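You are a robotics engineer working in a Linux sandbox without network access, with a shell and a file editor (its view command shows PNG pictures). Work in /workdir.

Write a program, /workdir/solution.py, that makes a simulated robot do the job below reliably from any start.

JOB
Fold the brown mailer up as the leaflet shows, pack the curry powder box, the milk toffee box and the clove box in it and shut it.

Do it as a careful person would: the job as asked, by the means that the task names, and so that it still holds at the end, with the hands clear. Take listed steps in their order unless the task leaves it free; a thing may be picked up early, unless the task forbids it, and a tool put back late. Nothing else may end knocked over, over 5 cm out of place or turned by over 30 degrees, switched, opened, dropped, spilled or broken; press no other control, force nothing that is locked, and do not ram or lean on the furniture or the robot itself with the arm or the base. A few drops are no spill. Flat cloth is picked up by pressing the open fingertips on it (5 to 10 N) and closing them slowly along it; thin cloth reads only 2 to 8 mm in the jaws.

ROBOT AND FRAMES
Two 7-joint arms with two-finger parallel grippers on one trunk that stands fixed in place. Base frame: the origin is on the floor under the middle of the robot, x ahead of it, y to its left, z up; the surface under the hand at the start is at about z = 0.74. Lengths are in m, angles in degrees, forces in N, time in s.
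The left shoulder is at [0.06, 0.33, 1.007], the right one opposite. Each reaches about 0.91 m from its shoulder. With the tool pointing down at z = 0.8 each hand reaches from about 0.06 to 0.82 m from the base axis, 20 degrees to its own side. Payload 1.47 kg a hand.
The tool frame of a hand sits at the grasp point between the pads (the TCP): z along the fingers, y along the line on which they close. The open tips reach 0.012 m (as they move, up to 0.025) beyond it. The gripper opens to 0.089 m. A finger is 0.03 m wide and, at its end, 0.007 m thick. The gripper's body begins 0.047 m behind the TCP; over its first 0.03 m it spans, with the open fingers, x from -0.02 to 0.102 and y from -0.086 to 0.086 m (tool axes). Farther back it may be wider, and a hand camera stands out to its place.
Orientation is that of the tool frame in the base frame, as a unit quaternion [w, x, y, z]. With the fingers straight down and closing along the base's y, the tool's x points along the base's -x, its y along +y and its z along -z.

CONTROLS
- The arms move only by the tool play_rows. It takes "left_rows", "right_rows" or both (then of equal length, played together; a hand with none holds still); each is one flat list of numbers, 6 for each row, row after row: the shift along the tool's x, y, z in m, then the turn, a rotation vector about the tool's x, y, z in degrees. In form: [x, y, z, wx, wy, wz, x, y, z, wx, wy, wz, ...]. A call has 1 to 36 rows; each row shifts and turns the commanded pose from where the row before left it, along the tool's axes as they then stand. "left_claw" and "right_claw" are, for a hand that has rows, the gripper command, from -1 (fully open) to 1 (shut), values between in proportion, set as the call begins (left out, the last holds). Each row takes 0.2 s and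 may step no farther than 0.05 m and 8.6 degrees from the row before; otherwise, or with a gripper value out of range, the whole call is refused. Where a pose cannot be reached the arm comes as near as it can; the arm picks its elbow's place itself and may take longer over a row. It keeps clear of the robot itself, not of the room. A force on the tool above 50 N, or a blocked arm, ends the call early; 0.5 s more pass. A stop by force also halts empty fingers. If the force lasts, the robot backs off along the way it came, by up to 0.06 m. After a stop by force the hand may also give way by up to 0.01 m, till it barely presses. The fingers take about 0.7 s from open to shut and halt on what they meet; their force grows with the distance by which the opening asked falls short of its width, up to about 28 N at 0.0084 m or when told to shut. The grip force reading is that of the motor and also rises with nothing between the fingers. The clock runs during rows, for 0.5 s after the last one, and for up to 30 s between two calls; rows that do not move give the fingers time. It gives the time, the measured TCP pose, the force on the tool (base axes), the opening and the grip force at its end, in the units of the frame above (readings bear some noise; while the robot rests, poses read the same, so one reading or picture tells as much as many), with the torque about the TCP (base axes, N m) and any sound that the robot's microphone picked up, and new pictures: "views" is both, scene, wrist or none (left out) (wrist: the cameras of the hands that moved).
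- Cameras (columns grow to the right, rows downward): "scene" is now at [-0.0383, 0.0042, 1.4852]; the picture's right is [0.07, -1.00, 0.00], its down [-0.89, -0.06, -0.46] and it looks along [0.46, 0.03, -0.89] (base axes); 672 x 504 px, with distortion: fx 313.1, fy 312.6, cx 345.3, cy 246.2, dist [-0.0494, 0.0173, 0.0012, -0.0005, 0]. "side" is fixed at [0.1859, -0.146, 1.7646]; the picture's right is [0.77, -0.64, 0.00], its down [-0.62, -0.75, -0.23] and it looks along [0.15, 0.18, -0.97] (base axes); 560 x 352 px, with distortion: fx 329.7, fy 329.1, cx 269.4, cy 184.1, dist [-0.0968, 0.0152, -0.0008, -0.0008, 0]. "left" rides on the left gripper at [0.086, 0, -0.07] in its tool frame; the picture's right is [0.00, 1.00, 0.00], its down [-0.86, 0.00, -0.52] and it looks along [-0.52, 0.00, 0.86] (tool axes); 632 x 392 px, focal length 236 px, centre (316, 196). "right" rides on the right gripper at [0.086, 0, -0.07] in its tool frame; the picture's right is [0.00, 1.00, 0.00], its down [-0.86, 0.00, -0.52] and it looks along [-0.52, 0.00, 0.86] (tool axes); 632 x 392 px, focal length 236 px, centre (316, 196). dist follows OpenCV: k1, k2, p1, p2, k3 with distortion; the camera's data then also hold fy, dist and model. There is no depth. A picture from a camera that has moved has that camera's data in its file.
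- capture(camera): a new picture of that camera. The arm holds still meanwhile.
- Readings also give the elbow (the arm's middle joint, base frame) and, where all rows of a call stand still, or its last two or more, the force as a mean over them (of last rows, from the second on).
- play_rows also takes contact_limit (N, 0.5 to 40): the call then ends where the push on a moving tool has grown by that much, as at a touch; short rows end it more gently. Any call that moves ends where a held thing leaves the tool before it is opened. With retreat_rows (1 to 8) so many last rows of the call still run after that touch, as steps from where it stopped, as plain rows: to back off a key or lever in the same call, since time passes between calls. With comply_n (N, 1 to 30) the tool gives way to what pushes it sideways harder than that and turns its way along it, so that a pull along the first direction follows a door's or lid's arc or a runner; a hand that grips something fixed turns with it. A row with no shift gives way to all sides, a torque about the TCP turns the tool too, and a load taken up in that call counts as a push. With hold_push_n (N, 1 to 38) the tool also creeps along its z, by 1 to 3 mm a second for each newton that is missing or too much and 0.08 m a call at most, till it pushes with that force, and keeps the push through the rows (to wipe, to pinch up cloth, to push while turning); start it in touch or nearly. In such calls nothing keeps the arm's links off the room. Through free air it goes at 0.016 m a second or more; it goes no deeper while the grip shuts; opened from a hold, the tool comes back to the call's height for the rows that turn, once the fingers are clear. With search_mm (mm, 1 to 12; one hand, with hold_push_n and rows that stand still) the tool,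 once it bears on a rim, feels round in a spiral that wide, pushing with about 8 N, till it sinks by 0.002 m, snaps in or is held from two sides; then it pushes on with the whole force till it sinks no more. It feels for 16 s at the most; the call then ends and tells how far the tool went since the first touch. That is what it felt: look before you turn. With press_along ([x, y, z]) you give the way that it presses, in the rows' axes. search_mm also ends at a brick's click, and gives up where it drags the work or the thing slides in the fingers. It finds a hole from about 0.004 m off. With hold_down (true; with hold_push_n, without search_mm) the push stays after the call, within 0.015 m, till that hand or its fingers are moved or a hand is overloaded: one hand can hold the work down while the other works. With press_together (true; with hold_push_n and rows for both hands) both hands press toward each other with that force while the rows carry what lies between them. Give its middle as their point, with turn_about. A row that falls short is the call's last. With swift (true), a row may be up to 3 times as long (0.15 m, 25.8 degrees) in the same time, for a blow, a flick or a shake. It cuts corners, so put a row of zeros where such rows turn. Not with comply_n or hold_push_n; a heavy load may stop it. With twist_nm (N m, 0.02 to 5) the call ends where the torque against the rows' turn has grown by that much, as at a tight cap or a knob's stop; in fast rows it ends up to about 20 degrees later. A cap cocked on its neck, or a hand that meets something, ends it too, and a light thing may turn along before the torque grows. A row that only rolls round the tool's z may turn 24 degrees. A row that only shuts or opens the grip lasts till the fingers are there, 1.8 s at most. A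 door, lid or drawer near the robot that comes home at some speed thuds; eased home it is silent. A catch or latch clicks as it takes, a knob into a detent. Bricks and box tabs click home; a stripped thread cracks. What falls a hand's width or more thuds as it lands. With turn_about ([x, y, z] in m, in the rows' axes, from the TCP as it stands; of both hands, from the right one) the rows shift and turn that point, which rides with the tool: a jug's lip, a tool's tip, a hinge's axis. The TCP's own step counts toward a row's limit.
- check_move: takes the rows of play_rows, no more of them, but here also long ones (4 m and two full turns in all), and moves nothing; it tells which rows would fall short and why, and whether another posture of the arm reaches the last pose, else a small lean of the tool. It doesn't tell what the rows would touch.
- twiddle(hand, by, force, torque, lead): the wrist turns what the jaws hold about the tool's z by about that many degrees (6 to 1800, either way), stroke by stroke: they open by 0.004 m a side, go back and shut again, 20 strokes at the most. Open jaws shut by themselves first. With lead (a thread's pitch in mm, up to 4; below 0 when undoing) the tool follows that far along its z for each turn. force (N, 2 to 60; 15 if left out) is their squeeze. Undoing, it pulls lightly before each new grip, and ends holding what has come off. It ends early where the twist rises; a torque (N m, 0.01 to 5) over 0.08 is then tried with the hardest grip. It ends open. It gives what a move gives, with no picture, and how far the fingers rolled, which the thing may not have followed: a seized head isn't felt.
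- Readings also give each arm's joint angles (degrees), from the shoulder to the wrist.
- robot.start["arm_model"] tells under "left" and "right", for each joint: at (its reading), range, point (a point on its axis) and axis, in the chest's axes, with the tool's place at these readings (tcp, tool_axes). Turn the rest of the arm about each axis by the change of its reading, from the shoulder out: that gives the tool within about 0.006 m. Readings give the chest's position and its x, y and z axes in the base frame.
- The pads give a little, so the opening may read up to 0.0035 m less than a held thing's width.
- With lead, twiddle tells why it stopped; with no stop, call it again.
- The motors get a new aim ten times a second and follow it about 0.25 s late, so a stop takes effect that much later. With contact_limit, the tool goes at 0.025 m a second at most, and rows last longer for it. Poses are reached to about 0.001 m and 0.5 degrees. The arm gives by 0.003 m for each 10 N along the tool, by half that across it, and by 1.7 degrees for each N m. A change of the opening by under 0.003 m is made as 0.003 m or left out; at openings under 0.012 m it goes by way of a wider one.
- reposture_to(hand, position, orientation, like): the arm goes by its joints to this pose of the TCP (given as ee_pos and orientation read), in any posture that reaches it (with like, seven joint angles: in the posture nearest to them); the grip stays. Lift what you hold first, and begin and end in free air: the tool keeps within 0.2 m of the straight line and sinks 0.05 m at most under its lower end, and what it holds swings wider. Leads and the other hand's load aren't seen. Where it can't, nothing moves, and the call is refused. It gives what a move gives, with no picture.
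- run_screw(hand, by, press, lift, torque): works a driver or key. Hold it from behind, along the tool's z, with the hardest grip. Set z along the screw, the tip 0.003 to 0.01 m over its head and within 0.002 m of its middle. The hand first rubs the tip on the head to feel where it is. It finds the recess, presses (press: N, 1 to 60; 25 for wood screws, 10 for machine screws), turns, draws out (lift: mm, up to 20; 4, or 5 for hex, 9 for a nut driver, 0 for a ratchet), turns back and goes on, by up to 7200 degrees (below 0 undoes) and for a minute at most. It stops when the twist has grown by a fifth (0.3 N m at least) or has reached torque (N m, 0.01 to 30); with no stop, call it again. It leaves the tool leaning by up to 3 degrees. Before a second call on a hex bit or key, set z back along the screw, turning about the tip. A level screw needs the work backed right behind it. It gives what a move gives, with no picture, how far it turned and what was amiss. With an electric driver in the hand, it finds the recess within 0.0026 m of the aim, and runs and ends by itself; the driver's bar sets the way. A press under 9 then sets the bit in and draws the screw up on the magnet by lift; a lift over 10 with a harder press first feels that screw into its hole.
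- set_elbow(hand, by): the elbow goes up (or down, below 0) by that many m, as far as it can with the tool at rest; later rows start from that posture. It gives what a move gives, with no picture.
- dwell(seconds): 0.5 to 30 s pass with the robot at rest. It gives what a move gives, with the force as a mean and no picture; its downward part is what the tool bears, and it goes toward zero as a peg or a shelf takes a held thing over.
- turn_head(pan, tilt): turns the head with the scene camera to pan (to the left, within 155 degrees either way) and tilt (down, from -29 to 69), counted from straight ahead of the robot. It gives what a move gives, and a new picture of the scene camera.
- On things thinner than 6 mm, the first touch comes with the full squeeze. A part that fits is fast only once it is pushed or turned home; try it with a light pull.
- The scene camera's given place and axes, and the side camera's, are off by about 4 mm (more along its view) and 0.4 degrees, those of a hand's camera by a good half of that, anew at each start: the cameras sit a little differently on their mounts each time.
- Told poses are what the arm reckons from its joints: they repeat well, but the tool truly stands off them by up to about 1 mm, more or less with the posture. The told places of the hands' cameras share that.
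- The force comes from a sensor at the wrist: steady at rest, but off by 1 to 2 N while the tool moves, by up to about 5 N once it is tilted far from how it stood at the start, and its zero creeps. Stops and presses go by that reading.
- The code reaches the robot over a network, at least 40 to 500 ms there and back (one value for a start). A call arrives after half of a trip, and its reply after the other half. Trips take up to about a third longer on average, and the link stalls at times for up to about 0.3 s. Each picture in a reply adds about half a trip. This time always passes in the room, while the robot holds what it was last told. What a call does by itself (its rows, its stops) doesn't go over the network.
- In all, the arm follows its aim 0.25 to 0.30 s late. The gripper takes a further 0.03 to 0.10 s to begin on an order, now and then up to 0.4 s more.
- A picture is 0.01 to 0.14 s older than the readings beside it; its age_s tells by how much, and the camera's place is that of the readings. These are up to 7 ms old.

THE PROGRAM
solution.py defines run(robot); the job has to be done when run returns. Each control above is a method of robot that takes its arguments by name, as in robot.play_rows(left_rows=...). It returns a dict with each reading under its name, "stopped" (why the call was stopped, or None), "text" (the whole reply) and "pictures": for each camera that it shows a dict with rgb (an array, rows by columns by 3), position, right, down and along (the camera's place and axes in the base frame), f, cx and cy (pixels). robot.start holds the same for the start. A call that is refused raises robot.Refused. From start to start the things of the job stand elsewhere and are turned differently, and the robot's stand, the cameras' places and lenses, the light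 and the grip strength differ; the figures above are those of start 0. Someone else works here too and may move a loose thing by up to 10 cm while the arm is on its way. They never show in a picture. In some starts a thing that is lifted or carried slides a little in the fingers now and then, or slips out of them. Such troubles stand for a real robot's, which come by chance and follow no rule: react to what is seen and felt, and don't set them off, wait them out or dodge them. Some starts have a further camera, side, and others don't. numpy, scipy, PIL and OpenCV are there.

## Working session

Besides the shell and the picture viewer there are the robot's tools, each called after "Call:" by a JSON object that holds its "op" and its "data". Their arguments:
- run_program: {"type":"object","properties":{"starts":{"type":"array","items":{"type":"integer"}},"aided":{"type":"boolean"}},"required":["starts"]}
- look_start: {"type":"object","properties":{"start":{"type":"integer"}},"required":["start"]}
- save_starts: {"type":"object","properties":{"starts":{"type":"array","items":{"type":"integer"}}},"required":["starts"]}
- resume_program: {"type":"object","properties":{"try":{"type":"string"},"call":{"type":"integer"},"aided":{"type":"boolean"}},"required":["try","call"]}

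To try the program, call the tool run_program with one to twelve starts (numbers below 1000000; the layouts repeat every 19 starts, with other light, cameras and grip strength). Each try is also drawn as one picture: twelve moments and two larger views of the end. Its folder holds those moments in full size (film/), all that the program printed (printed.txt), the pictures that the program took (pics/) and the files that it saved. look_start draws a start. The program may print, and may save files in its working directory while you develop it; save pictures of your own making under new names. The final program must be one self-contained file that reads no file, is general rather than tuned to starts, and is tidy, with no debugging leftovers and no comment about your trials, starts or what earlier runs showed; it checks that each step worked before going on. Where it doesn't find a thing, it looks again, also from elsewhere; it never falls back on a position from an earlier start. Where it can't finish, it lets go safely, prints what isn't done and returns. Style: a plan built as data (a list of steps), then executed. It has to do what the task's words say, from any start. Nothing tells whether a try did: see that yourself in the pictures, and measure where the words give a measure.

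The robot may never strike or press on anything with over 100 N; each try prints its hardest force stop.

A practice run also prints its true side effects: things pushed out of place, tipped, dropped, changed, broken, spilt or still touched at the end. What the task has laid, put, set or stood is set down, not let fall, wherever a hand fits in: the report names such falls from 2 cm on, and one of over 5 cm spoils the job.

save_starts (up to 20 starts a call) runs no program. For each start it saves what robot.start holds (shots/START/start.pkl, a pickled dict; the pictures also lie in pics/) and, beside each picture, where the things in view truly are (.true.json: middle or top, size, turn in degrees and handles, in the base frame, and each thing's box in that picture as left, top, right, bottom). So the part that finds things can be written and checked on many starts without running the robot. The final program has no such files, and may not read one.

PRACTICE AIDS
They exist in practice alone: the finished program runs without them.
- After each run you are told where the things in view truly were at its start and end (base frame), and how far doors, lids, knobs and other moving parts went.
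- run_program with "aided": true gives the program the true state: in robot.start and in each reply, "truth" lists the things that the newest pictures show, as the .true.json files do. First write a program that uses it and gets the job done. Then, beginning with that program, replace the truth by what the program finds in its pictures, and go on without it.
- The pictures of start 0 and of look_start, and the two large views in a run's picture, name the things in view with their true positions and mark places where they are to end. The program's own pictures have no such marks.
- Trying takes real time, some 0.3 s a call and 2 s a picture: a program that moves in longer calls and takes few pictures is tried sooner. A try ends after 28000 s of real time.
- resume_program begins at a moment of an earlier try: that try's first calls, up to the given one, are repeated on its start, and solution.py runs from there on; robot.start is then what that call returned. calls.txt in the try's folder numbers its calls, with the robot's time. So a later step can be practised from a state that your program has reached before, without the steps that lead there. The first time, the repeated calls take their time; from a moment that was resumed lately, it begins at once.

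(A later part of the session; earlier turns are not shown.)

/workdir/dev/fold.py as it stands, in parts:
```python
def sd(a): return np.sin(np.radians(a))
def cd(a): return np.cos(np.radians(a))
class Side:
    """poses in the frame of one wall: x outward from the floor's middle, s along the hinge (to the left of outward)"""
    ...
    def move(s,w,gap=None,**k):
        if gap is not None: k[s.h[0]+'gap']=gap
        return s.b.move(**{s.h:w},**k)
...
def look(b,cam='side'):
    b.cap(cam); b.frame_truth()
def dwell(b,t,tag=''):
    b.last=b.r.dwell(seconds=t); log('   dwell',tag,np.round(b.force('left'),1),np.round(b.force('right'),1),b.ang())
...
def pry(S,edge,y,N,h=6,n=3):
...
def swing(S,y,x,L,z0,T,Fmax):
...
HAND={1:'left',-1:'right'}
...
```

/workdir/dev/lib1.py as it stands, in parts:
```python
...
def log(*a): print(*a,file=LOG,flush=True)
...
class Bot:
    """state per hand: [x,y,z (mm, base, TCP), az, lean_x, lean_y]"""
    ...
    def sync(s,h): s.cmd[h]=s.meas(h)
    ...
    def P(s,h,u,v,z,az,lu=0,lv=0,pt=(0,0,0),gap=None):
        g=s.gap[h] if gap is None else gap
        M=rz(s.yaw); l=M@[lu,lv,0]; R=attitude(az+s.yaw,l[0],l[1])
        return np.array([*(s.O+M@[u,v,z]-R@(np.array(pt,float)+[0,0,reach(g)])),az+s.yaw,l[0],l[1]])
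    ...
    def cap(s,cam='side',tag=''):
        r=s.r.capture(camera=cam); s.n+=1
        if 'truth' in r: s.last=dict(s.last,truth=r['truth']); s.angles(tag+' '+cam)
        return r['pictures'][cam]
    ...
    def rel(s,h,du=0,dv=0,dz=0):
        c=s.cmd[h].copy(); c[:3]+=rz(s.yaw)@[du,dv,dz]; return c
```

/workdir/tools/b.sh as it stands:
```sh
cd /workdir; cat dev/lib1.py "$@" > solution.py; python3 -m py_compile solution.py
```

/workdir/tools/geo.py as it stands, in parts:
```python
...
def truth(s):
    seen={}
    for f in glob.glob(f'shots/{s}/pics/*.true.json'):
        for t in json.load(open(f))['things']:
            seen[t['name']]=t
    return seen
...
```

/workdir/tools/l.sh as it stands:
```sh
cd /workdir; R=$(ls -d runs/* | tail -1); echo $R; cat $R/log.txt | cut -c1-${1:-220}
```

View /workdir/pics/a.png

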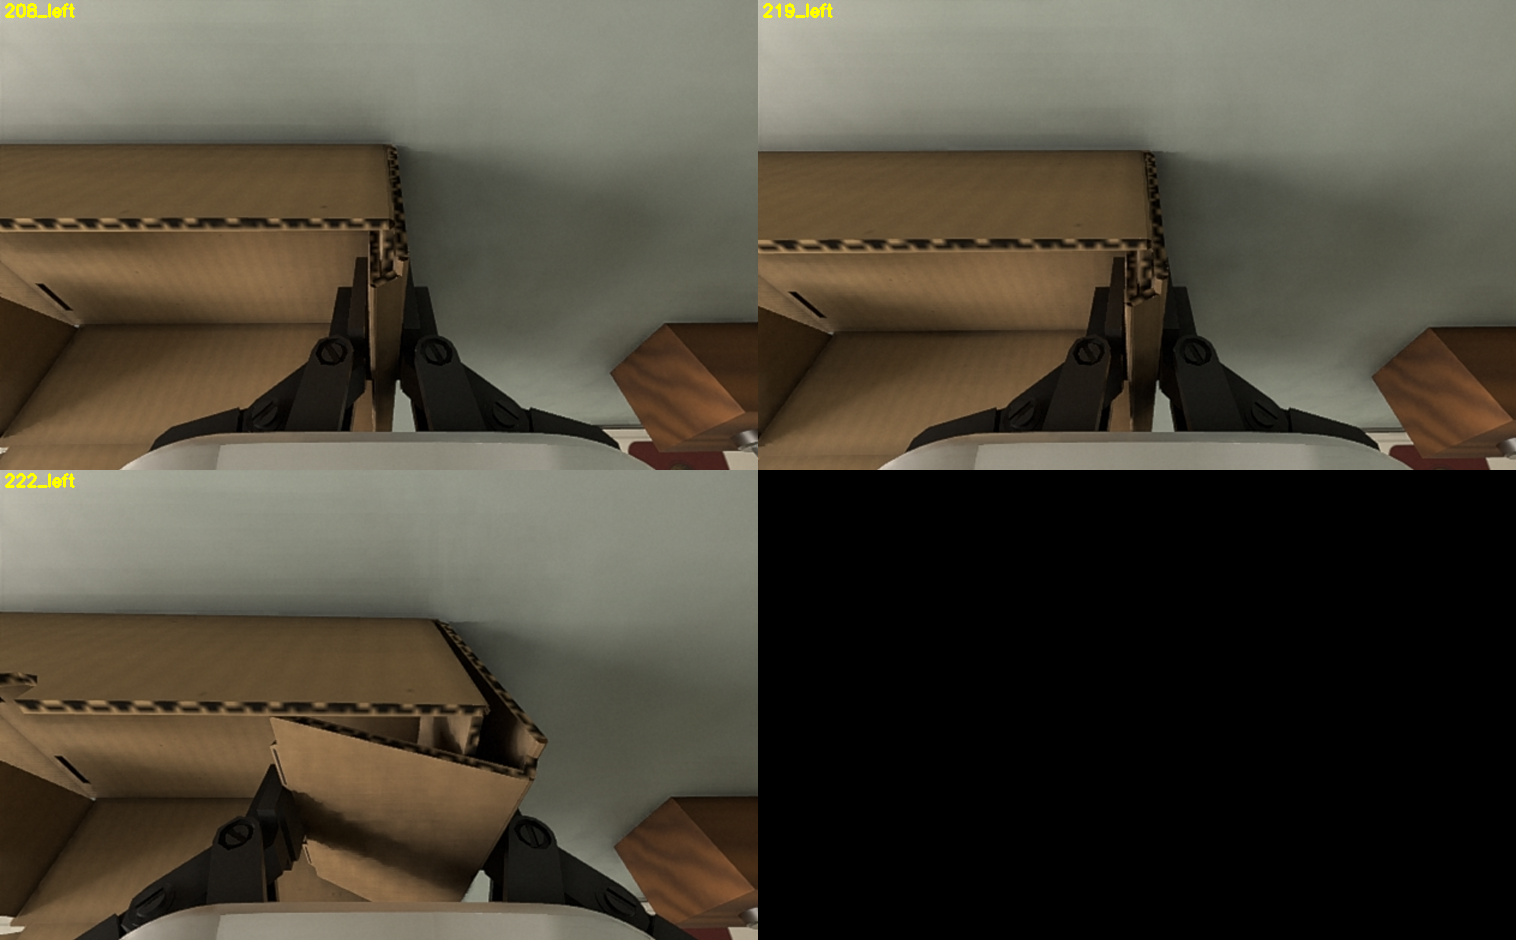

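```bash
cd /workdir; cat > dev/e14.py <<'E'
def resume(robot,l,r):
    b=Bot(robot); b.cmd['left'][3]=l; b.cmd['right'][3]=r; b.sync('left'); b.sync('right'); look(b); return b
def run(robot):
    b=resume(robot,-90,-90); s=1
    h=HAND[s]; c=h[0]; b.watch=['B','F',c+'BE',c+'FE',c+'O',c+'Top',c+'I']
    b.move(**{h:[b.P(h,-3,s*(112+15*cd(p)+10*sd(p)),108,-s*(90+p),-8*p/90,0,gap=0) for p in range(0,91,15)],c+'gap':0},step=8,tag='spin')
    def at(x,z,g=0): return b.P(h,-2,s*(x+g/2),z,-180*s,-8,0,gap=g)
    def face(a,r,t): return np.array([95.8-7*sd(t)-r*sd(a)+1.5*cd(a),62.4+7*cd(t)+r*cd(a)+1.5*sd(a)])
    b.move(**{h:at(116,92)},step=5)
    for a in(15,35,55,75,90):
        x,z=face(a,22,max(a-12,a/2)); b.move(**{h:at(x+6.5,z+1)},step=4,hold=2,tag=f'over{a}')
    for z in(60,57,54,51): b.move(**{h:at(73,z)},step=2,hold=2,tag='crease')
    dwell(b,4)
    b.move(**{h:[at(70,62),at(52,68)]},step=4,hold=2,tag='out')
    for g in(20,40,62): b.move(**{h:at(53,68,g),c+'gap':g},step=4,hold=2,tag='open')
    b.move(**{h:at(50,57,60)},step=4,hold=2,tag='100')
    for a in(115,130,145,158,168):
        x,z=face(a,43,88); g=99.5-x
        b.move(**{h:at(x,z+1,g),c+'gap':g},step=4,hold=2,tag=f'down{a}')
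    b.move(**{h:at(85,z,14),c+'gap':14},step=2,hold=3,tag='narrow')
    b.move(**{h:at(88.3,z,8),c+'gap':8},step=2,hold=3,tag='squeeze'); log(b.last[h+'_finger_force'])
    b.cap('left')
    for i in range(2): b.move(**{h:b.rel(h,dz=-2)},step=1,hold=2,tag='drag')
    b.move(**{c+'gap':30},hold=4,tag='open'); b.cap('left')
E
sh tools/b.sh dev/fold.py dev/e14.py
```

```text
(no output)
```

Call:
{"op": "resume_program", "data": {"try": "025_start9", "call": 147, "aided": true}}

```text
start 9: the program ran to its end; ended at 446 s after 30 calls; force stops 1, the hardest at 54 N; side effects: mailer is still touched; mailer left inner is still touched; picture: runs/028_start9/film.png
truly, at the start (base frame, m): brown mailer middle [0.337, 0.163, 0.741], turned -98.0 degrees; curry powder box middle [0.524, -0.062, 0.75], turned 18.0 degrees; brown mailer inside top [0.341, 0.162, 0.743], turned -98.0 degrees; milk toffee box middle [0.406, -0.136, 0.749], turned 9.0 degrees; clove box middle [0.547, -0.166, 0.749], turned -154.0 degrees; brown mailer back wall middle [0.423, 0.151, 0.741], turned to -0.0 degrees (shut 90.0, open 0.0); brown mailer left back ear middle [0.438, 0.267, 0.741], turned to 0.0 degrees (shut 90.0, open 0.0); brown mailer lid middle [0.508, 0.139, 0.741], turned to -0.0 degrees (shut 90.0, open 0.0); brown mailer left lid wing middle [0.523, 0.245, 0.741], turned to 0.0 degrees (shut 90.0, open 0.0); brown mailer left outer wall middle [0.354, 0.288, 0.741], turned to -0.0 degrees (shut 90.0, open 0.0); brown mailer right inner wall middle [0.311, -0.029, 0.741], turned to 0.0 degrees (shut 90.0, open 0.0); brown mailer right back ear middle [0.406, 0.035, 0.741], turned to 0.0 degrees (shut 90.0, open 0.0); brown mailer right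 lid wing middle [0.494, 0.033, 0.741], turned to 0.0 degrees (shut 90.0, open 0.0); cup lid middle [0.485, -0.322, 0.746], turned 90.0 degrees; brown mailer right wall top middle [0.315, 0.004, 0.741], turned to 0.0 degrees (shut 90.0, open 0.0); brown mailer left wall top middle [0.358, 0.321, 0.741], turned to 0.0 degrees (shut 90.0, open 0.0)
truly, at the end (base frame, m): brown mailer middle [0.397, 0.193, 0.741], turned -90.0 degrees; curry powder box middle [0.524, -0.062, 0.75], turned 18.0 degrees; brown mailer inside top [0.401, 0.193, 0.743], turned -90.0 degrees; milk toffee box middle [0.406, -0.136, 0.749], turned 9.0 degrees; clove box middle [0.547, -0.166, 0.749], turned -154.0 degrees; brown mailer left inner wall middle [0.396, 0.303, 0.799], turned to 71.0 degrees (shut 90.0, open 0.0); brown mailer left front ear middle [0.361, 0.289, 0.773], turned to 81.3 degrees (shut 90.0, open 0.0); brown mailer left outer wall middle [0.396, 0.311, 0.763], turned to 44.0 degrees (shut 90.0, open 0.0); brown mailer left back ear middle [0.431, 0.29, 0.773], turned to 80.4 degrees (shut 90.0, open 0.0); brown mailer left wall top middle [0.396, 0.332, 0.787], turned to 48.6 degrees (shut 90.0, open 0.0); brown mailer right front ear middle [0.362, 0.097, 0.773], turned to 81.5 degrees (shut 90.0, open 0.0); brown mailer front wall middle [0.337, 0.193, 0.772], turned to 84.0 degrees (shut 90.0, open 0.0); brown mailer right back ear middle [0.433, 0.095, 0.773], turned to 75.8 degrees (shut 90.0, open 0.0); brown mailer back wall middle [0.457, 0.193, 0.772], turned to 83.7 degrees (shut 90.0, open 0.0); brown mailer right outer wall middle [0.397, 0.066, 0.742], turned to 0.1 degrees (shut 90.0, open 0.0); brown mailer left lid wing middle [0.462, 0.3, 0.858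], turned to -0.7 degrees (shut 90.0, open 0.0)
truly, parts that move: brown mailer back wall turns from 90 (shut) to 0 (open) degrees: -0 at the start, -0 to 83.9 on the way, 83.7 at the end; brown mailer left back ear turns from 90 (shut) to 0 (open) degrees: 0 at the start, 0 to 102.2 on the way, 80.4 at the end; brown mailer lid turns from 90 (shut) to 0 (open) degrees: -0 at the start, -0 to 3.9 on the way, 3.9 at the end; brown mailer left lid wing turns from 90 (shut) to 0 (open) degrees: 0 at the start, -0.7 to 0 on the way, -0.7 at the end; brown mailer left outer wall turns from 90 (shut) to 0 (open) degrees: -0 at the start, -0 to 92.7 on the way, 44 at the end; brown mailer right inner wall turns from 90 (shut) to 0 (open) degrees: 0 at the start, 0 to 0 on the way, 0 at the end; brown mailer right back ear turns from 90 (shut) to 0 (open) degrees: 0 at the start, 0 to 75.9 on the way, 75.8 at the end; brown mailer right lid wing turns from 90 (shut) to 0 (open) degrees: 0 at the start, 0 to 0 on the way, 0 at the end
```

```bash
cd /workdir; sh tools/l.sh 260 | sed 's/([lr] [^)]*)//'
```

```text
runs/028_start9
   >> 1  side B=76 F=81 lBE=86 lFE=87 lI=6 lO=78 lTop=7 rBE=76 rFE=82 | [396 192   1] 0 0
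   frame [396.2 192.4 740. ] 0.1
2 spin  l tip[ -3.3 121.7 107.4] F[0.3 1.2 0.5] gap0.0    B=76 F=81 lBE=86 lFE=87 lI=5 lO=80 lTop=5 | [0 0 1] 0 0
3   l tip[ -2.7 116.2  91.3] F[-0.2  1.4  0.6]    B=76 F=81 lBE=88 lFE=88 lI=3 lO=84 lTop=4 | [0 0 1] 0 0
4 over15  l tip[-1.9 97.4 91.9] F[-0.5  2.3  0. ]    B=76 F=81 lBE=91 lFE=92 lI=8 lO=91 lTop=10 | [0 0 1] 0 0
5 over35  l tip[-1.9 88.  89. ] F[1.4 2.8 1.4]    B=76 F=81 lBE=100 lFE=106 lI=12 lO=93 lTop=16 | [0 0 1] 0 0
6 over55  l tip[-1.9 79.9 83.3] F[0.2 2.4 3.7]    B=76 F=81 lBE=100 lFE=106 lI=13 lO=93 lTop=32 | [0 0 1] 0 0
7 over75  l tip[-1.8 74.3 74.7] F[0.4 1.9 3.6]    B=76 F=81 lBE=99 lFE=102 lI=13 lO=92 lTop=56 | [0 0 1] 0 0
8 over90  l tip[-1.8 72.6 68.2] F[-0.4  1.9  5.9]    B=77 F=81 lBE=102 lFE=100 lI=20 lO=92 lTop=67 | [0 0 1] 0 0
9 crease  l tip[-1.7 72.3 63.6] F[-1.9 -0.4 12.8] ERR[ 0 -1  4  0  0  0] J[  50  -19  -43  160  -29   29 -147]    B=77 F=81 lBE=102 lFE=103 lI=42 lO=92 lTop=65 | [0 0 1] 0 0
10 crease  l tip[-0.8 72.3 56. ] F[ 0.4 -1.8 10.7]    B=77 F=80 lBE=95 lFE=93 lI=75 lO=90 lTop=59 | [0 1 1] 0 0
11 crease  l tip[-1.2 71.7 52.2] F[-0.1 -2.4  8.2]    B=77 F=80 lBE=89 lFE=89 lI=81 lO=88 lTop=59 | [0 1 1] 0 0
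12 crease  l tip[-1.2 71.9 52. ] F[ 0.6 -6.   9.2]    B=78 F=80 lBE=89 lFE=89 lI=83 lO=88 lTop=59 | [0 1 1] 0 0
   dwell  [ 0.8 -5.6  8.8] [-1.9 -3.3 24.3] B=78 F=80 lBE=89 lFE=89 lI=84 lO=88 lTop=60 rBE=76 rFE=82 | [0 1 1] 0 0
13 out  l tip[-3.2 54.8 64.2] F[0.3 0.8 0.4] ERR[-1  3 -4  0  0  0] J[  51  -18  -40  160  -28   30 -144]    B=78 F=80 lBE=86 lFE=86 lI=63 lO=76 lTop=48 | [0 1 1] 0 0
14 open  l tip[-2.3 63.4 68. ] F[0.2 0.5 0.7] gap20.1    B=78 F=80 lBE=83 lFE=84 lI=65 lO=68 lTop=47 | [0 1 1] 0 0
15 open  l tip[-1.8 73.3 68.4] F[ 0.2 -0.   2. ] gap39.9    B=78 F=80 lBE=78 lFE=83 lI=66 lO=52 lTop=48 | [0 1 1] 0 0
16 open  l tip[-2.2 83.9 68. ] F[0.  1.  0.9] gap61.9    B=78 F=80 lBE=78 lFE=83 lI=63 lO=39 lTop=45 | [0 1 1] 0 0
17 100  l tip[-1.7 81.5 60.1] F[-2.6  4.   9.3]    B=79 F=80 lBE=77 lFE=83 lI=69 lO=37 lTop=51 | [0 1 1] 0 0
18 down115  l tip[-0.1 73.1 47. ] F[1.7 2.6 4.7] gap52.8    B=84 F=84 lBE=86 lFE=140 lI=58 lO=71 lTop=55 | [0 1 1] 0 0
19 down130  l tip[-0.7 75.5 39.5] F[ 2.4 -0.9  8.8] gap47.9    B=84 F=83 lBE=85 lFE=121 lI=63 lO=68 lTop=51 | [0 1 1] 0 0
20 down145  l tip[-0.1 80.7 31.3] F[ 6.2 -2.4 10.4] gap41.0    B=84 F=81 lBE=83 lFE=99 lI=70 lO=58 lTop=47 | [0 1 1] 0 0
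21 down158  l tip[-1.5 87.  25.5] F[ 6.6  0.6 12.2] gap33.8    B=83 F=82 lBE=81 lFE=80 lI=69 lO=48 lTop=48 | [0 1 1] 0 0
22 down168  l tip[-1.9 88.  25.6] F[-0.5 -1.7 23.4] gap32.3    B=83 F=83 lBE=80 lFE=80 lI=69 lO=48 lTop=49 | [0 1 1] 0 0
23 narrow  l tip[-1.4 89.3 25. ] F[-6.2 -8.1 34.6] ERR[ 1 -3  4  0  0  0] J[  52  -10  -48  162  -26   18 -152] gap32.3    B=83 F=83 lBE=80 lFE=80 lI=70 lO=47 lTop=49 | [0 1 1] 0 0
24 squeeze  l tip[-1.2 90.  24.6] F[-11.3 -13.5  44.7] ERR[ 1 -2  3  0  0  0] J[  51  -10  -48  162  -26   18 -153] gap32.3    B=84 F=84 lBE=80 lFE=80 lI=73 lO=46 lTop=46 | [0 1 1] 0 0
11.6
   >> 25  left B=84 F=84 lBE=80 lFE=80 lI=73 lO=46 lTop=46 rBE=76 rFE=82 | [0 1 1] 0 0
26 drag  l tip[-0.5 91.3 24.6] F[-0.2  0.9  4.3]  stopped in row 2 (left hand): the force on the tool passed its limit at 54 N (the readings are from after the   B=84 F=84 lBE=81 lFE=81 lI=72 lO=44 lTop=48 | [1 1 1] 0 0
27 drag  l tip[-0.2 90.7 24.3] F[-3.   1.6 10.4]    B=84 F=84 lBE=82 lFE=82 lI=72 lO=45 lTop=48 | [1 1 1] 0 0
28 open  l tip[-1.3 90.5 27.7] F[-0.7  0.6  3.6] gap35.0  stopped in row 3 (left hand): the held thing left the tool; the commanded pose is now the measured one  B=84 F=84 lBE=80 lFE=81 lI=71 lO=44 lTop=49 | [1 1 1] 0 0
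   >> 29  left B=84 F=84 lBE=80 lFE=81 lI=71 lO=44 lTop=49 rBE=76 rFE=82 | [1 1 1] 0 0
```

```bash
cd /workdir; python3 - <<'E'
import json,glob
import sys; sys.path.insert(0,'tools')
from geo import truth
T=truth(9)
for n,t in T.items():
    if 'mailer' in n and 'right' not in n: print(json.dumps({k:v for k,v in t.items() if k not in('box',)})[:520])
E
ls runs/028_start9/pics
```

```text
{"name": "brown mailer", "centre": [0.337, 0.163, 0.741], "size": [0.191, 0.113, 0.003], "yaw": -98.0, "tilt": 0, "foot_top_z": [0.74, 0.743]}
{"name": "brown mailer inside", "top": [0.341, 0.162, 0.743], "size": [0.147, 0.086], "yaw": -98.0}
{"name": "brown mailer back wall", "centre": [0.423, 0.151, 0.741], "moves": "turns", "axis": [-0.13, -0.99, 0.0], "pivot": [0.393, 0.155, 0.741], "now": -0.0, "shut_open": [90.0, 0.0]}
{"name": "brown mailer left back ear", "centre": [0.438, 0.267, 0.741], "handles": [[0.436, 0.287, 0.741]], "moves": "turns", "axis": [0.99, -0.13, 0.0], "pivot": [0.436, 0.242, 0.741], "now": 0.0, "shut_open": [90.0, 0.0]}
{"name": "brown mailer lid", "centre": [0.508, 0.139, 0.741], "moves": "turns", "axis": [-0.13, -0.99, 0.0], "pivot": [0.453, 0.147, 0.741], "now": -0.0, "shut_open": [90.0, 0.0]}
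{"name": "brown mailer left lid wing", "centre": [0.523, 0.245, 0.741], "handles": [[0.537, 0.265, 0.741]], "moves": "turns", "axis": [0.99, -0.13, 0.0], "pivot": [0.517, 0.223, 0.741], "now": 0.0, "shut_open": [90.0, 0.0]}
{"name": "brown mailer left outer wall", "centre": [0.354, 0.288, 0.741], "moves": "turns", "axis": [0.99, -0.13, 0.0], "pivot": [0.35, 0.258, 0.741], "now": -0.0, "shut_open": [90.0, 0.0]}
{"name": "brown mailer left wall top", "centre": [0.358, 0.321, 0.741], "moves": "turns", "axis": [0.99, -0.13, 0.0], "pivot": [0.358, 0.318, 0.741], "now": 0.0, "shut_open": [90.0, 0.0]}
189_side.json
189_side.png
216_left.json
216_left.png
220_left.json
220_left.png
```

```bash
cd /workdir; cat > dev/e14.py <<'E'
def resume(robot,l,r):
    b=Bot(robot); b.cmd['left'][3]=l; b.cmd['right'][3]=r; b.sync('left'); b.sync('right'); look(b); return b
def run(robot):
    b=resume(robot,-135,-90); s=1
    h=HAND[s]; c=h[0]; b.watch=['B','F','Lid',c+'BE',c+'FE',c+'O',c+'Top',c+'I']
    L=lambda *a,**k:b.P('left',*a,**k)
    b.move(left=[L(0,200,260,-180,0,15),L(150,200,260,-180,0,15),L(150,60,260,-180,0,15),L(150,60,200,-180,0,15)])
    b.move(left=L(40,60,200,-180,0,15),step=10,hold=2,tag='lid'); b.cap(); dwell(b,3)
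    b.move(left=[L(110,60,200,-180,0,15),L(110,60,260,-180,0,15)],step=6,tag='free'); b.cap()
    b.move(left=[L(110,200,260,-180,0,15),L(0,240,200,-90)])
    S=Side(b,h,90*s,-180*s); y=3*s
    b.move(**{h:S(232,y,130,pt=C,gap=40),c+'gap':40})
    x,_,z=pry(S,223,y,3.5,h=9,n=3)
    hx=swing(S,y,x,127,22,[16,22,28,35,45,55,(65,75,85)],3.5)
    b.move(**{h:[b.P(h,-3,s*(112+15*cd(p)+10*sd(p)),108,-s*(90+p),-8*p/90,0,gap=0) for p in range(0,91,15)],c+'gap':0},step=8,tag='spin')
    def at(x,z,g=0): return b.P(h,-2,s*(x+g/2),z,-180*s,-8,0,gap=g)
    def face(a,r,t): return np.array([95.8-7*sd(t)-r*sd(a)+1.5*cd(a),62.4+7*cd(t)+r*cd(a)+1.5*sd(a)])
    b.move(**{h:at(116,92)},step=5)
    for a in(15,35,55,75,90):
        x,z=face(a,22,max(a-12,a/2)); b.move(**{h:at(x+6.5,z+1)},step=4,hold=2,tag=f'over{a}')
    for z in(63,61,59): b.move(**{h:at(70,z)},step=2,hold=2,tag='crease'); b.cap('left')
E
sh tools/b.sh dev/fold.py dev/e14.py
```

```text
(no output)
```

Call:
{"op": "resume_program", "data": {"try": "023_start9", "call": 128, "aided": true}}

```text
start 9: the program ran to its end; ended at 432 s after 39 calls; force stops 0; side effects: mailer is still touched; mailer left inner is still touched; picture: runs/029_start9/film.png
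truly, at the start (base frame, m): brown mailer middle [0.337, 0.163, 0.741], turned -98.0 degrees; curry powder box middle [0.524, -0.062, 0.75], turned 18.0 degrees; brown mailer inside top [0.341, 0.162, 0.743], turned -98.0 degrees; milk toffee box middle [0.406, -0.136, 0.749], turned 9.0 degrees; clove box middle [0.547, -0.166, 0.749], turned -154.0 degrees; brown mailer back wall middle [0.423, 0.151, 0.741], turned to -0.0 degrees (shut 90.0, open 0.0); brown mailer left back ear middle [0.438, 0.267, 0.741], turned to 0.0 degrees (shut 90.0, open 0.0); brown mailer lid middle [0.508, 0.139, 0.741], turned to -0.0 degrees (shut 90.0, open 0.0); brown mailer left lid wing middle [0.523, 0.245, 0.741], turned to 0.0 degrees (shut 90.0, open 0.0); brown mailer left outer wall middle [0.354, 0.288, 0.741], turned to -0.0 degrees (shut 90.0, open 0.0); brown mailer right inner wall middle [0.311, -0.029, 0.741], turned to 0.0 degrees (shut 90.0, open 0.0); brown mailer right back ear middle [0.406, 0.035, 0.741], turned to 0.0 degrees (shut 90.0, open 0.0); brown mailer right lid wing middle [0.494, 0.033, 0.741], turned to 0.0 degrees (shut 90.0, open 0.0); cup lid middle [0.485, -0.322, 0.746], turned 90.0 degrees; brown mailer right wall top middle [0.315, 0.004, 0.741], turned to 0.0 degrees (shut 90.0, open 0.0); brown mailer left wall top middle [0.358, 0.321, 0.741], turned to 0.0 degrees (shut 90.0, open 0.0)
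truly, at the end (base frame, m): brown mailer middle [0.395, 0.193, 0.741], turned -89.0 degrees; curry powder box middle [0.524, -0.062, 0.75], turned 18.0 degrees; brown mailer inside top [0.399, 0.193, 0.743], turned -89.0 degrees; milk toffee box middle [0.406, -0.136, 0.749], turned 9.0 degrees; clove box middle [0.547, -0.166, 0.749], turned -154.0 degrees; brown mailer left wall top middle [0.394, 0.283, 0.803], turned to 74.2 degrees (shut 90.0, open 0.0); brown mailer left inner wall middle [0.395, 0.252, 0.793], turned to 35.7 degrees (shut 90.0, open 0.0); brown mailer left outer wall middle [0.394, 0.288, 0.772], turned to 91.8 degrees (shut 90.0, open 0.0); brown mailer right front ear middle [0.36, 0.096, 0.774], turned to 81.6 degrees (shut 90.0, open 0.0); brown mailer left front ear middle [0.357, 0.28, 0.774], turned to 100.1 degrees (shut 90.0, open 0.0); brown mailer left back ear middle [0.431, 0.281, 0.774], turned to 99.9 degrees (shut 90.0, open 0.0); brown mailer right back ear middle [0.434, 0.095, 0.774], turned to 75.8 degrees (shut 90.0, open 0.0); brown mailer front wall middle [0.334, 0.192, 0.771], turned to 80.9 degrees (shut 90.0, open 0.0); brown mailer back wall middle [0.457, 0.194, 0.772], turned to 80.7 degrees (shut 90.0, open 0.0); brown mailer right outer wall middle [0.397, 0.066, 0.742], turned to 0.1 degrees (shut 90.0, open 0.0); brown mailer left lid wing middle [0.465, 0.301, 0.857], turned to -0.7 degrees (shut 90.0, open 0.0)
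truly, parts that move: brown mailer back wall turns from 90 (shut) to 0 (open) degrees: -0 at the start, -0 to 92.5 on the way, 80.7 at the end; brown mailer left back ear turns from 90 (shut) to 0 (open) degrees: 0 at the start, 0 to 101.7 on the way, 99.9 at the end; brown mailer lid turns from 90 (shut) to 0 (open) degrees: -0 at the start, -0 to 8.2 on the way, 5 at the end; brown mailer left lid wing turns from 90 (shut) to 0 (open) degrees: 0 at the start, -0.7 to 0 on the way, -0.7 at the end; brown mailer left outer wall turns from 90 (shut) to 0 (open) degrees: -0 at the start, -0 to 92.4 on the way, 91.8 at the end; brown mailer right inner wall turns from 90 (shut) to 0 (open) degrees: 0 at the start, 0 to 0 on the way, -0 at the end; brown mailer right back ear turns from 90 (shut) to 0 (open) degrees: 0 at the start, 0 to 75.9 on the way, 75.8 at the end; brown mailer right lid wing turns from 90 (shut) to 0 (open) degrees: 0 at the start, 0 to 0 on the way, 0 at the end
```

```bash
cd /workdir; sh tools/l.sh 200 | sed 's/([lr] [^)]*)//' | grep -v "walk\|arc\|hinge"; R=$(ls -d runs/* | tail -1); python3 - <<E
import cv2,glob
f=sorted(glob.glob('$R/pics/*left.png'))
import numpy as np
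cv2.imwrite('pics/a.png',np.hstack([cv2.resize(cv2.imread(x)[100:392,200:480],None,fx=2.6,fy=2.6,interpolation=cv2.INTER_CUBIC) for x in(f[0],f[-1])]))
E
```

```text
runs/029_start9
   >> 1  side B=76 F=82 lFE=83 Lid=4 rBE=76 rFE=82 | [395 192   1] 0 0
   frame [395.4 192.  740. ] 0.1
2   l tip[149.9  59.6 199.5] F[0.6 1.  0.9]    B=76 F=82 lFE=83 Lid=4 | [0 0 1] 0 0
3 lid  l tip[ 42.   60.1 199.7] F[4.8 0.6 0.8]    B=92 F=82 lFE=83 Lid=8 | [0 0 1] 1 0
   >> 4  side B=92 F=82 lFE=83 Lid=8 rBE=76 rFE=82 T=1 | [0 0 1] 1 0
   dwell  [4.4 1.  0.7] [-4.1 -4.7 23.8] B=92 F=82 lFE=83 Lid=8 rBE=76 rFE=82 T=1 | [0 1 1] 1 0
5 free  l tip[109.7  58.3 259.7] F[0.5 0.4 0.7]    B=84 F=82 lBE=78 lFE=83 Lid=5 | [0 1 1] 1 0
   >> 6  side B=84 F=82 lBE=78 lFE=83 Lid=5 rBE=76 rFE=82 T=1 | [0 1 1] 1 0
7   l tip[ -0.4 239.  199.9] F[0.8 0.8 0. ]    B=84 F=82 lBE=78 lFE=83 Lid=5 | [0 1 1] 1 0
8   l tip[ -3.6 246.  130.6] F[0.5 0.2 0.4] gap39.9    B=84 F=82 lBE=78 lFE=83 Lid=5 | [0 1 1] 1 0
9   l tip[ -2.6 246.3  30.2] F[0.1 0.4 0.6] gap39.9    B=84 F=82 lI=0 lTop=0 Lid=5 | [0 1 1] 1 0
10   l tip[ -2.7 247.5   5.5] F[ 0.1  0.4 -0.1]    B=84 F=82 lI=0 lTop=0 Lid=5 | [0 1 1] 1 0
11 table  l tip[ -1.6 246.2  -0.7] F[0.3 0.2 0.1]  TOUCH  B=84 F=82 lI=0 lTop=0 Lid=5 | [0 1 1] 1 0
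12   l tip[ -2.1 246.6  -0.1] F[0.2 0.1 0.3]    B=84 F=82 lI=0 lTop=0 Lid=5 | [0 1 1] 1 0
13 edge  l tip[ -3.4 242.3  -0.6] F[0.5 1.  0.4]  TOUCH  B=84 F=82 lI=0 lO=0 lTop=0 Lid=5 | [0 1 1] 1 0
14 press  l tip[ -2.9 242.2  -0.4] F[-0.6  2.9  0.1]    B=84 F=82 lI=0 lO=0 lTop=0 Lid=5 | [0 1 1] 1 0
18 level  l tip[ -3.4 237.8   0. ] F[-1.   3.4  0.6]    B=84 F=82 lI=5 lO=5 lTop=5 Lid=5 | [0 1 1] 1 0
26 spin  l tip[ -3.  121.9 108.1] F[-0.2  1.   0.5] gap0.0    B=79 F=81 lBE=87 lFE=87 lI=4 lO=80 lTop=5 | [0 1 1] 1 0
27   l tip[ -1.8 115.6  92.7] F[ 0.   1.1 -0.4]    B=79 F=81 lBE=88 lFE=88 lI=3 lO=85 lTop=4 | [0 1 1] 1 0
28 over15  l tip[-2.  96.6 92.1] F[ 0.4  2.8 -0.3]    B=79 F=81 lBE=92 lFE=92 lI=9 lO=91 lTop=11 | [0 1 1] 1 0
29 over35  l tip[-2.1 88.2 89.3] F[1.2 2.8 1.3]    B=79 F=81 lBE=99 lFE=101 lI=12 lO=92 lTop=18 | [0 1 1] 1 0
30 over55  l tip[-2.  80.2 83.9] F[1.3 2.9 2.8]    B=79 F=81 lBE=102 lFE=104 lI=13 lO=92 lTop=32 | [0 1 1] 1 0
31 over75  l tip[-1.9 74.4 75. ] F[0.8 2.1 3.2]    B=79 F=81 lBE=96 lFE=98 lI=12 lO=92 lTop=57 | [0 1 1] 1 0
32 over90  l tip[-1.9 72.6 68.6] F[0.2 1.2 5.2]    B=80 F=81 lBE=98 lFE=97 lI=17 lO=91 lTop=69 | [0 1 1] 1 0
33 crease  l tip[-1.5 70.2 63.3] F[-0.1  2.3  6.9]    B=80 F=81 lBE=100 lFE=98 lI=28 lO=92 lTop=74 | [0 1 1] 1 0
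   >> 34  left B=80 F=81 lBE=100 lFE=99 lI=28 lO=92 lTop=74 rBE=76 rFE=82 | [0 1 1] 1 0
35 crease  l tip[-1.4 69.9 62.1] F[0.4 2.3 8.2]    B=80 F=81 lBE=100 lFE=100 lI=30 lO=92 lTop=74 | [0 1 1] 1 0
   >> 36  left B=80 F=81 lBE=100 lFE=100 lI=30 lO=92 lTop=74 rBE=76 rFE=82 | [0 1 1] 1 0
37 crease  l tip[-1.6 70.1 60.9] F[-0.   1.8  9.1]    B=81 F=81 lBE=100 lFE=100 lI=35 lO=92 lTop=74 | [0 1 1] 1 0
   >> 38  left B=81 F=81 lBE=100 lFE=100 lI=36 lO=92 lTop=74 rBE=76 rFE=82 | [0 1 1] 1 0
```

View /workdir/pics/a.png

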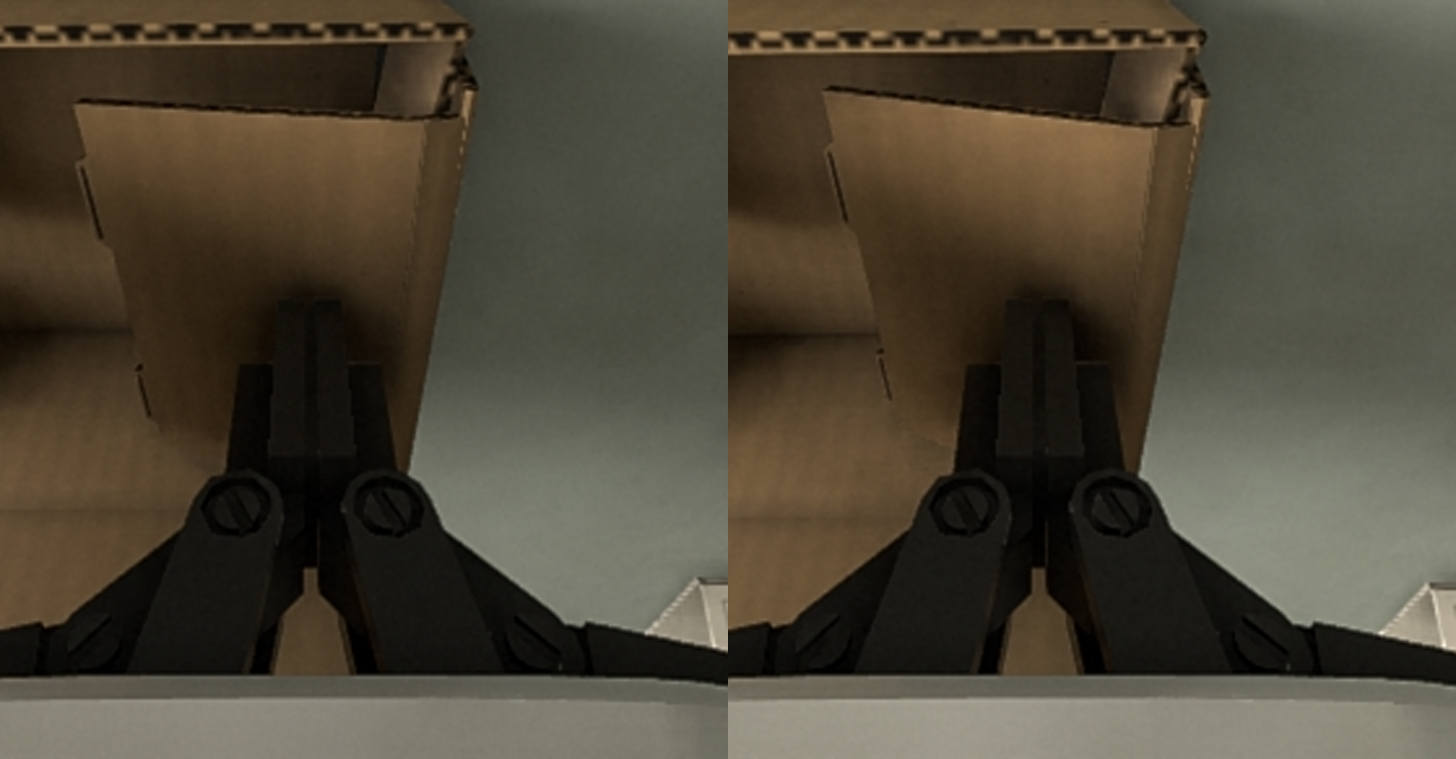

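```bash
cd /workdir; tail -3 runs/029_start9/calls.txt; cat > dev/e14.py <<'E'
def resume(robot,l,r):
    b=Bot(robot); b.cmd['left'][3]=l; b.cmd['right'][3]=r; b.sync('left'); b.sync('right'); look(b); return b
def run(robot):
    b=resume(robot,-180,-90); s=1
    h=HAND[s]; c=h[0]; b.watch=['B','F',c+'BE',c+'FE',c+'O',c+'Top',c+'I']
    def at(x,z,g=0): return b.P(h,-2,s*(x+g/2),z,-180*s,-8,0,gap=g)
    def face(a,r,t): return np.array([95.8-7*sd(t)-r*sd(a)+1.5*cd(a),62.4+7*cd(t)+r*cd(a)+1.5*sd(a)])
    dwell(b,4)
    b.move(**{h:[at(68,70),at(62,84)]},step=4,hold=2,tag='out'); b.sync(h)
    b.move(**{h:at(88,92)},step=4,hold=2,tag='out')
    b.move(**{h:at(59,92,58),c+'gap':58},step=4,hold=4,tag='open')
    for a in(70,85):
        x,z=face(a,44,60); b.move(**{h:at(x+6.5,z+2,58)},step=5,hold=2,tag=f'over{a}')
    b.move(**{h:at(50,57,58)},step=4,hold=2,tag='100')
    def go(w,**k):
        for i in range(3):
            st=b.move(**{h:w},**k)
            if not st or 'held' not in st: break
    for a in(115,130,145,158,168):
        x,z=face(a,43,70); g=99.5-x
        go(at(x,z+1,g),step=4,hold=2,tag=f'down{a}',lgap=g)
    go(at(85,z,14),step=2,hold=3,tag='narrow',lgap=14)
    go(at(87,z-4,12),step=2,hold=3,tag='slide',lgap=12)
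    go(at(88.3,z-6,10),step=2,hold=3,tag='slide',lgap=10)
    go(at(88.3,z-9,10),step=2,hold=3,tag='slide')
    go(at(89.3,z-9,8),step=2,hold=3,tag='squeeze',lgap=0); log(b.last[h+'_finger_force'])
    for i in range(2): b.move(**{h:b.rel(h,dz=-3)},step=1,hold=2,tag='drag')
    b.move(**{c+'gap':24},hold=4,tag='open'); b.cap('left')
E
sh tools/b.sh dev/fold.py dev/e14.py
```

```text
165 430.2 s capture
166 431.8 s play_rows
167 432.1 s capture
```

Call:
{"op": "resume_program", "data": {"try": "029_start9", "call": 166, "aided": true}}

```text
start 9: the program ran to its end; ended at 481 s after 24 calls; force stops 0; side effects: mailer is still touched; picture: runs/030_start9/film.png
truly, at the start (base frame, m): brown mailer middle [0.337, 0.163, 0.741], turned -98.0 degrees; curry powder box middle [0.524, -0.062, 0.75], turned 18.0 degrees; brown mailer inside top [0.341, 0.162, 0.743], turned -98.0 degrees; milk toffee box middle [0.406, -0.136, 0.749], turned 9.0 degrees; clove box middle [0.547, -0.166, 0.749], turned -154.0 degrees; brown mailer back wall middle [0.423, 0.151, 0.741], turned to -0.0 degrees (shut 90.0, open 0.0); brown mailer left back ear middle [0.438, 0.267, 0.741], turned to 0.0 degrees (shut 90.0, open 0.0); brown mailer lid middle [0.508, 0.139, 0.741], turned to -0.0 degrees (shut 90.0, open 0.0); brown mailer left lid wing middle [0.523, 0.245, 0.741], turned to 0.0 degrees (shut 90.0, open 0.0); brown mailer left outer wall middle [0.354, 0.288, 0.741], turned to -0.0 degrees (shut 90.0, open 0.0); brown mailer right inner wall middle [0.311, -0.029, 0.741], turned to 0.0 degrees (shut 90.0, open 0.0); brown mailer right back ear middle [0.406, 0.035, 0.741], turned to 0.0 degrees (shut 90.0, open 0.0); brown mailer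 right lid wing middle [0.494, 0.033, 0.741], turned to 0.0 degrees (shut 90.0, open 0.0); cup lid middle [0.485, -0.322, 0.746], turned 90.0 degrees; brown mailer right wall top middle [0.315, 0.004, 0.741], turned to 0.0 degrees (shut 90.0, open 0.0); brown mailer left wall top middle [0.358, 0.321, 0.741], turned to 0.0 degrees (shut 90.0, open 0.0)
truly, at the end (base frame, m): brown mailer middle [0.396, 0.195, 0.741], turned -89.0 degrees; curry powder box middle [0.524, -0.062, 0.75], turned 18.0 degrees; brown mailer inside top [0.4, 0.195, 0.743], turned -89.0 degrees; milk toffee box middle [0.406, -0.136, 0.749], turned 9.0 degrees; clove box middle [0.547, -0.166, 0.749], turned -154.0 degrees; brown mailer left inner wall middle [0.394, 0.284, 0.775], turned to 108.9 degrees (shut 90.0, open 0.0); brown mailer left outer wall middle [0.394, 0.291, 0.772], turned to 89.8 degrees (shut 90.0, open 0.0); brown mailer left wall top middle [0.394, 0.288, 0.804], turned to 70.1 degrees (shut 90.0, open 0.0); brown mailer left front ear middle [0.359, 0.287, 0.774], turned to 89.5 degrees (shut 90.0, open 0.0); brown mailer left back ear middle [0.43, 0.289, 0.774], turned to 89.5 degrees (shut 90.0, open 0.0); brown mailer right front ear middle [0.362, 0.099, 0.774], turned to 81.5 degrees (shut 90.0, open 0.0); brown mailer right back ear middle [0.434, 0.097, 0.774], turned to 75.7 degrees (shut 90.0, open 0.0); brown mailer front wall middle [0.335, 0.194, 0.771], turned to 82.6 degrees (shut 90.0, open 0.0); brown mailer back wall middle [0.456, 0.196, 0.772], turned to 82.6 degrees (shut 90.0, open 0.0); brown mailer right outer wall middle [0.398, 0.069, 0.742], turned to 0.1 degrees (shut 90.0, open 0.0); brown mailer left lid wing middle [0.462, 0.303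, 0.857], turned to -0.6 degrees (shut 90.0, open 0.0)
truly, parts that move: brown mailer back wall turns from 90 (shut) to 0 (open) degrees: -0 at the start, -0 to 92.5 on the way, 82.6 at the end; brown mailer left back ear turns from 90 (shut) to 0 (open) degrees: 0 at the start, 0 to 101.7 on the way, 89.5 at the end; brown mailer lid turns from 90 (shut) to 0 (open) degrees: -0 at the start, -0 to 8.2 on the way, 5 at the end; brown mailer left lid wing turns from 90 (shut) to 0 (open) degrees: 0 at the start, -0.7 to 0 on the way, -0.6 at the end; brown mailer left outer wall turns from 90 (shut) to 0 (open) degrees: -0 at the start, -0 to 92.4 on the way, 89.8 at the end; brown mailer right inner wall turns from 90 (shut) to 0 (open) degrees: 0 at the start, 0 to 0 on the way, -0 at the end; brown mailer right back ear turns from 90 (shut) to 0 (open) degrees: 0 at the start, 0 to 75.9 on the way, 75.7 at the end; brown mailer right lid wing turns from 90 (shut) to 0 (open) degrees: 0 at the start, 0 to 0 on the way, 0 at the end
```

```bash
cd /workdir; sh tools/l.sh 260 | sed 's/([lr] [^)]*)//; s/stopped in row.*measured one/HELD/'
```

```text
runs/030_start9
   >> 1  side B=81 F=81 lBE=100 lFE=100 lI=36 lO=92 lTop=74 rBE=76 rFE=82 | [395 193   1] 1 0
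   frame [395.4 193.  740. ] 1.0
   dwell  [0.5 1.4 7.6] [-1.5 -2.6 24.1] B=81 F=81 lBE=99 lFE=99 lI=37 lO=92 lTop=75 rBE=76 rFE=82 | [0 0 1] 0 0
2 out  l tip[-3.1 61.8 80.6] F[-0.4  0.9  0.3] ERR[-1  0 -3  0  0  0] J[  72  -35  -62  157  -50   45 -129]    B=81 F=81 lBE=88 lFE=88 lI=23 lO=85 lTop=56 | [0 0 1] 0 0
3 out  l tip[-2.4 88.8 91.2] F[-0.3  0.9 -0.1]    B=81 F=81 lBE=84 lFE=84 lI=22 lO=68 lTop=52 | [0 0 1] 0 0
4 open  l tip[-2.1 88.3 91.5] F[-0.   0.5  0.1] gap58.1    B=81 F=81 lBE=87 lFE=87 lI=22 lO=80 lTop=53 | [0 0 1] 0 0
5 over70  l tip[-2.4 84.7 84.1] F[0.4 0.6 0.8]    B=81 F=81 lBE=87 lFE=87 lI=24 lO=80 lTop=60 | [0 0 1] 0 0
6 over85  l tip[-2.2 82.  72.7] F[0.4 0.4 0.5]    B=81 F=81 lBE=87 lFE=87 lI=27 lO=80 lTop=68 | [0 0 1] 0 0
7 100  l tip[-1.6 78.9 56.8] F[0.  0.1 2.7]    B=81 F=81 lBE=89 lFE=88 lI=40 lO=83 lTop=70 | [0 0 1] 0 0
8 down115  l tip[-2.4 74.8 49.2] F[0.3 0.6 1.4] gap51.3    B=81 F=81 lBE=89 lFE=89 lI=39 lO=88 lTop=76 | [0 0 1] 0 0
9 down130  l tip[-1.7 77.5 39. ] F[ 0.4 -0.4  2.5] gap44.5    B=81 F=81 lBE=92 lFE=92 lI=52 lO=89 lTop=77 | [0 0 1] 0 0
10 down145  l tip[-2.1 81.3 31.3] F[ 0.2 -0.7  2. ] gap36.5    B=82 F=82 lBE=89 lFE=89 lI=67 lO=88 lTop=76 | [1 0 1] 0 0
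11 down158  l tip[-2.1 85.6 26.4] F[ 0.5 -1.4  1.8] gap27.7    B=82 F=82 lBE=89 lFE=89 lI=81 lO=89 lTop=76 | [1 0 1] 0 0
12 down168  l tip[-2.5 89.1 23.8] F[ 0.4 -2.   1.8] gap21.3    B=82 F=82 lBE=89 lFE=89 lI=92 lO=89 lTop=75 | [1 0 1] 0 0
13 narrow  l tip[-2.3 89.6 23.1] F[ 0.5 -5.9  2.2] gap15.2  HELD  B=82 F=82 lBE=89 lFE=89 lI=98 lO=89 lTop=74 | [1 0 1] 0
14 narrow  l tip[-2.3 90.1 23.2] F[ 1.  -3.8 -0.5] gap14.8    B=82 F=82 lBE=89 lFE=89 lI=99 lO=89 lTop=73 | [1 0 1] 0 0
15 slide  l tip[-1.7 90.2 21.7] F[-1.7 -8.3  8.1] ERR[ 1 -3  3  0  0  1] J[  79  -25  -81  159  -56   28 -131] gap14.1    B=82 F=82 lBE=89 lFE=89 lI=102 lO=89 lTop=72 | [1 0 1] 0 0
16 slide  l tip[-1.6 94.3 16.4] F[-0.3 -9.2  7.9] gap10.3  HELD  B=82 F=82 lBE=90 lFE=90 lI=109 lO=90 lTop=69 | [1 3 1] 0
17 slide  l tip[-1.6 94.2 16.4] F[ 1.4 -0.  -0.8] gap10.3    B=82 F=82 lBE=90 lFE=90 lI=109 lO=90 lTop=69 | [1 3 1] 0 0
18 slide  l tip[-1.2 94.1 14.9] F[0.2 0.6 3.2]    B=82 F=82 lBE=90 lFE=90 lI=109 lO=90 lTop=69 | [1 3 1] 0 0
19 squeeze  l tip[-1.3 94.8 14.8] F[0.  1.9 3.6] gap9.1    B=82 F=82 lBE=90 lFE=90 lI=111 lO=90 lTop=69 | [1 3 1] 0 0
22.6
20 drag  l tip[-1.3 94.7 14.7] F[-6.7  7.5 17.4] ERR[1 1 4 0 0 0] J[  81  -22  -84  159  -57   26 -130]    B=82 F=82 lBE=90 lFE=90 lI=111 lO=90 lTop=69 | [1 3 1] 0 0
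21 drag  l tip[ 0.2 94.3 10.1] F[-7.5 12.6 27.7]    B=82 F=82 lBE=90 lFE=90 lI=109 lO=90 lTop=71 | [1 2 1] 0 0
22 open  l tip[-0.2 94.3 10.1] F[-0.1  0.3  0.3] gap24.3    B=83 F=83 lBE=90 lFE=90 lI=109 lO=90 lTop=70 | [1 2 1] 0 0
   >> 23  left B=83 F=83 lBE=90 lFE=90 lI=109 lO=90 lTop=70 rBE=76 rFE=82 | [1 2 1] 0 0
```

```bash
cd /workdir; grep -n "{" runs/030_start9/log.txt | cut -c1-500; sed -n '17,18p' runs/030_start9/log.txt | cut -c1-500; cp runs/030_start9/pics/*left.png pics/a.png
```

```text
15 slide  l tip[-1.7 90.2 21.7] F[-1.7 -8.3  8.1] ERR[ 1 -3  3  0  0  1] J[  79  -25  -81  159  -56   28 -131] gap14.1 (r [ -3.8 -37.9   4.9] F[-0.9 -1.6 23.4])   B=82 F=82 lBE=89 lFE=89 lI=102 lO=89 lTop=72 | [1 0 1] 0 0
16 slide  l tip[-1.6 94.3 16.4] F[-0.3 -9.2  7.9] gap10.3 (r [ -3.6 -36.1   4.9] F[-1.1 -0.9 24. ]) stopped in row 6 (left hand): the held thing left the tool; the commanded pose is now the measured one  B=82 F=82 lBE=90 lFE=90 lI=109 lO=90 lTop=69 | [1 3 1] 0 0
```

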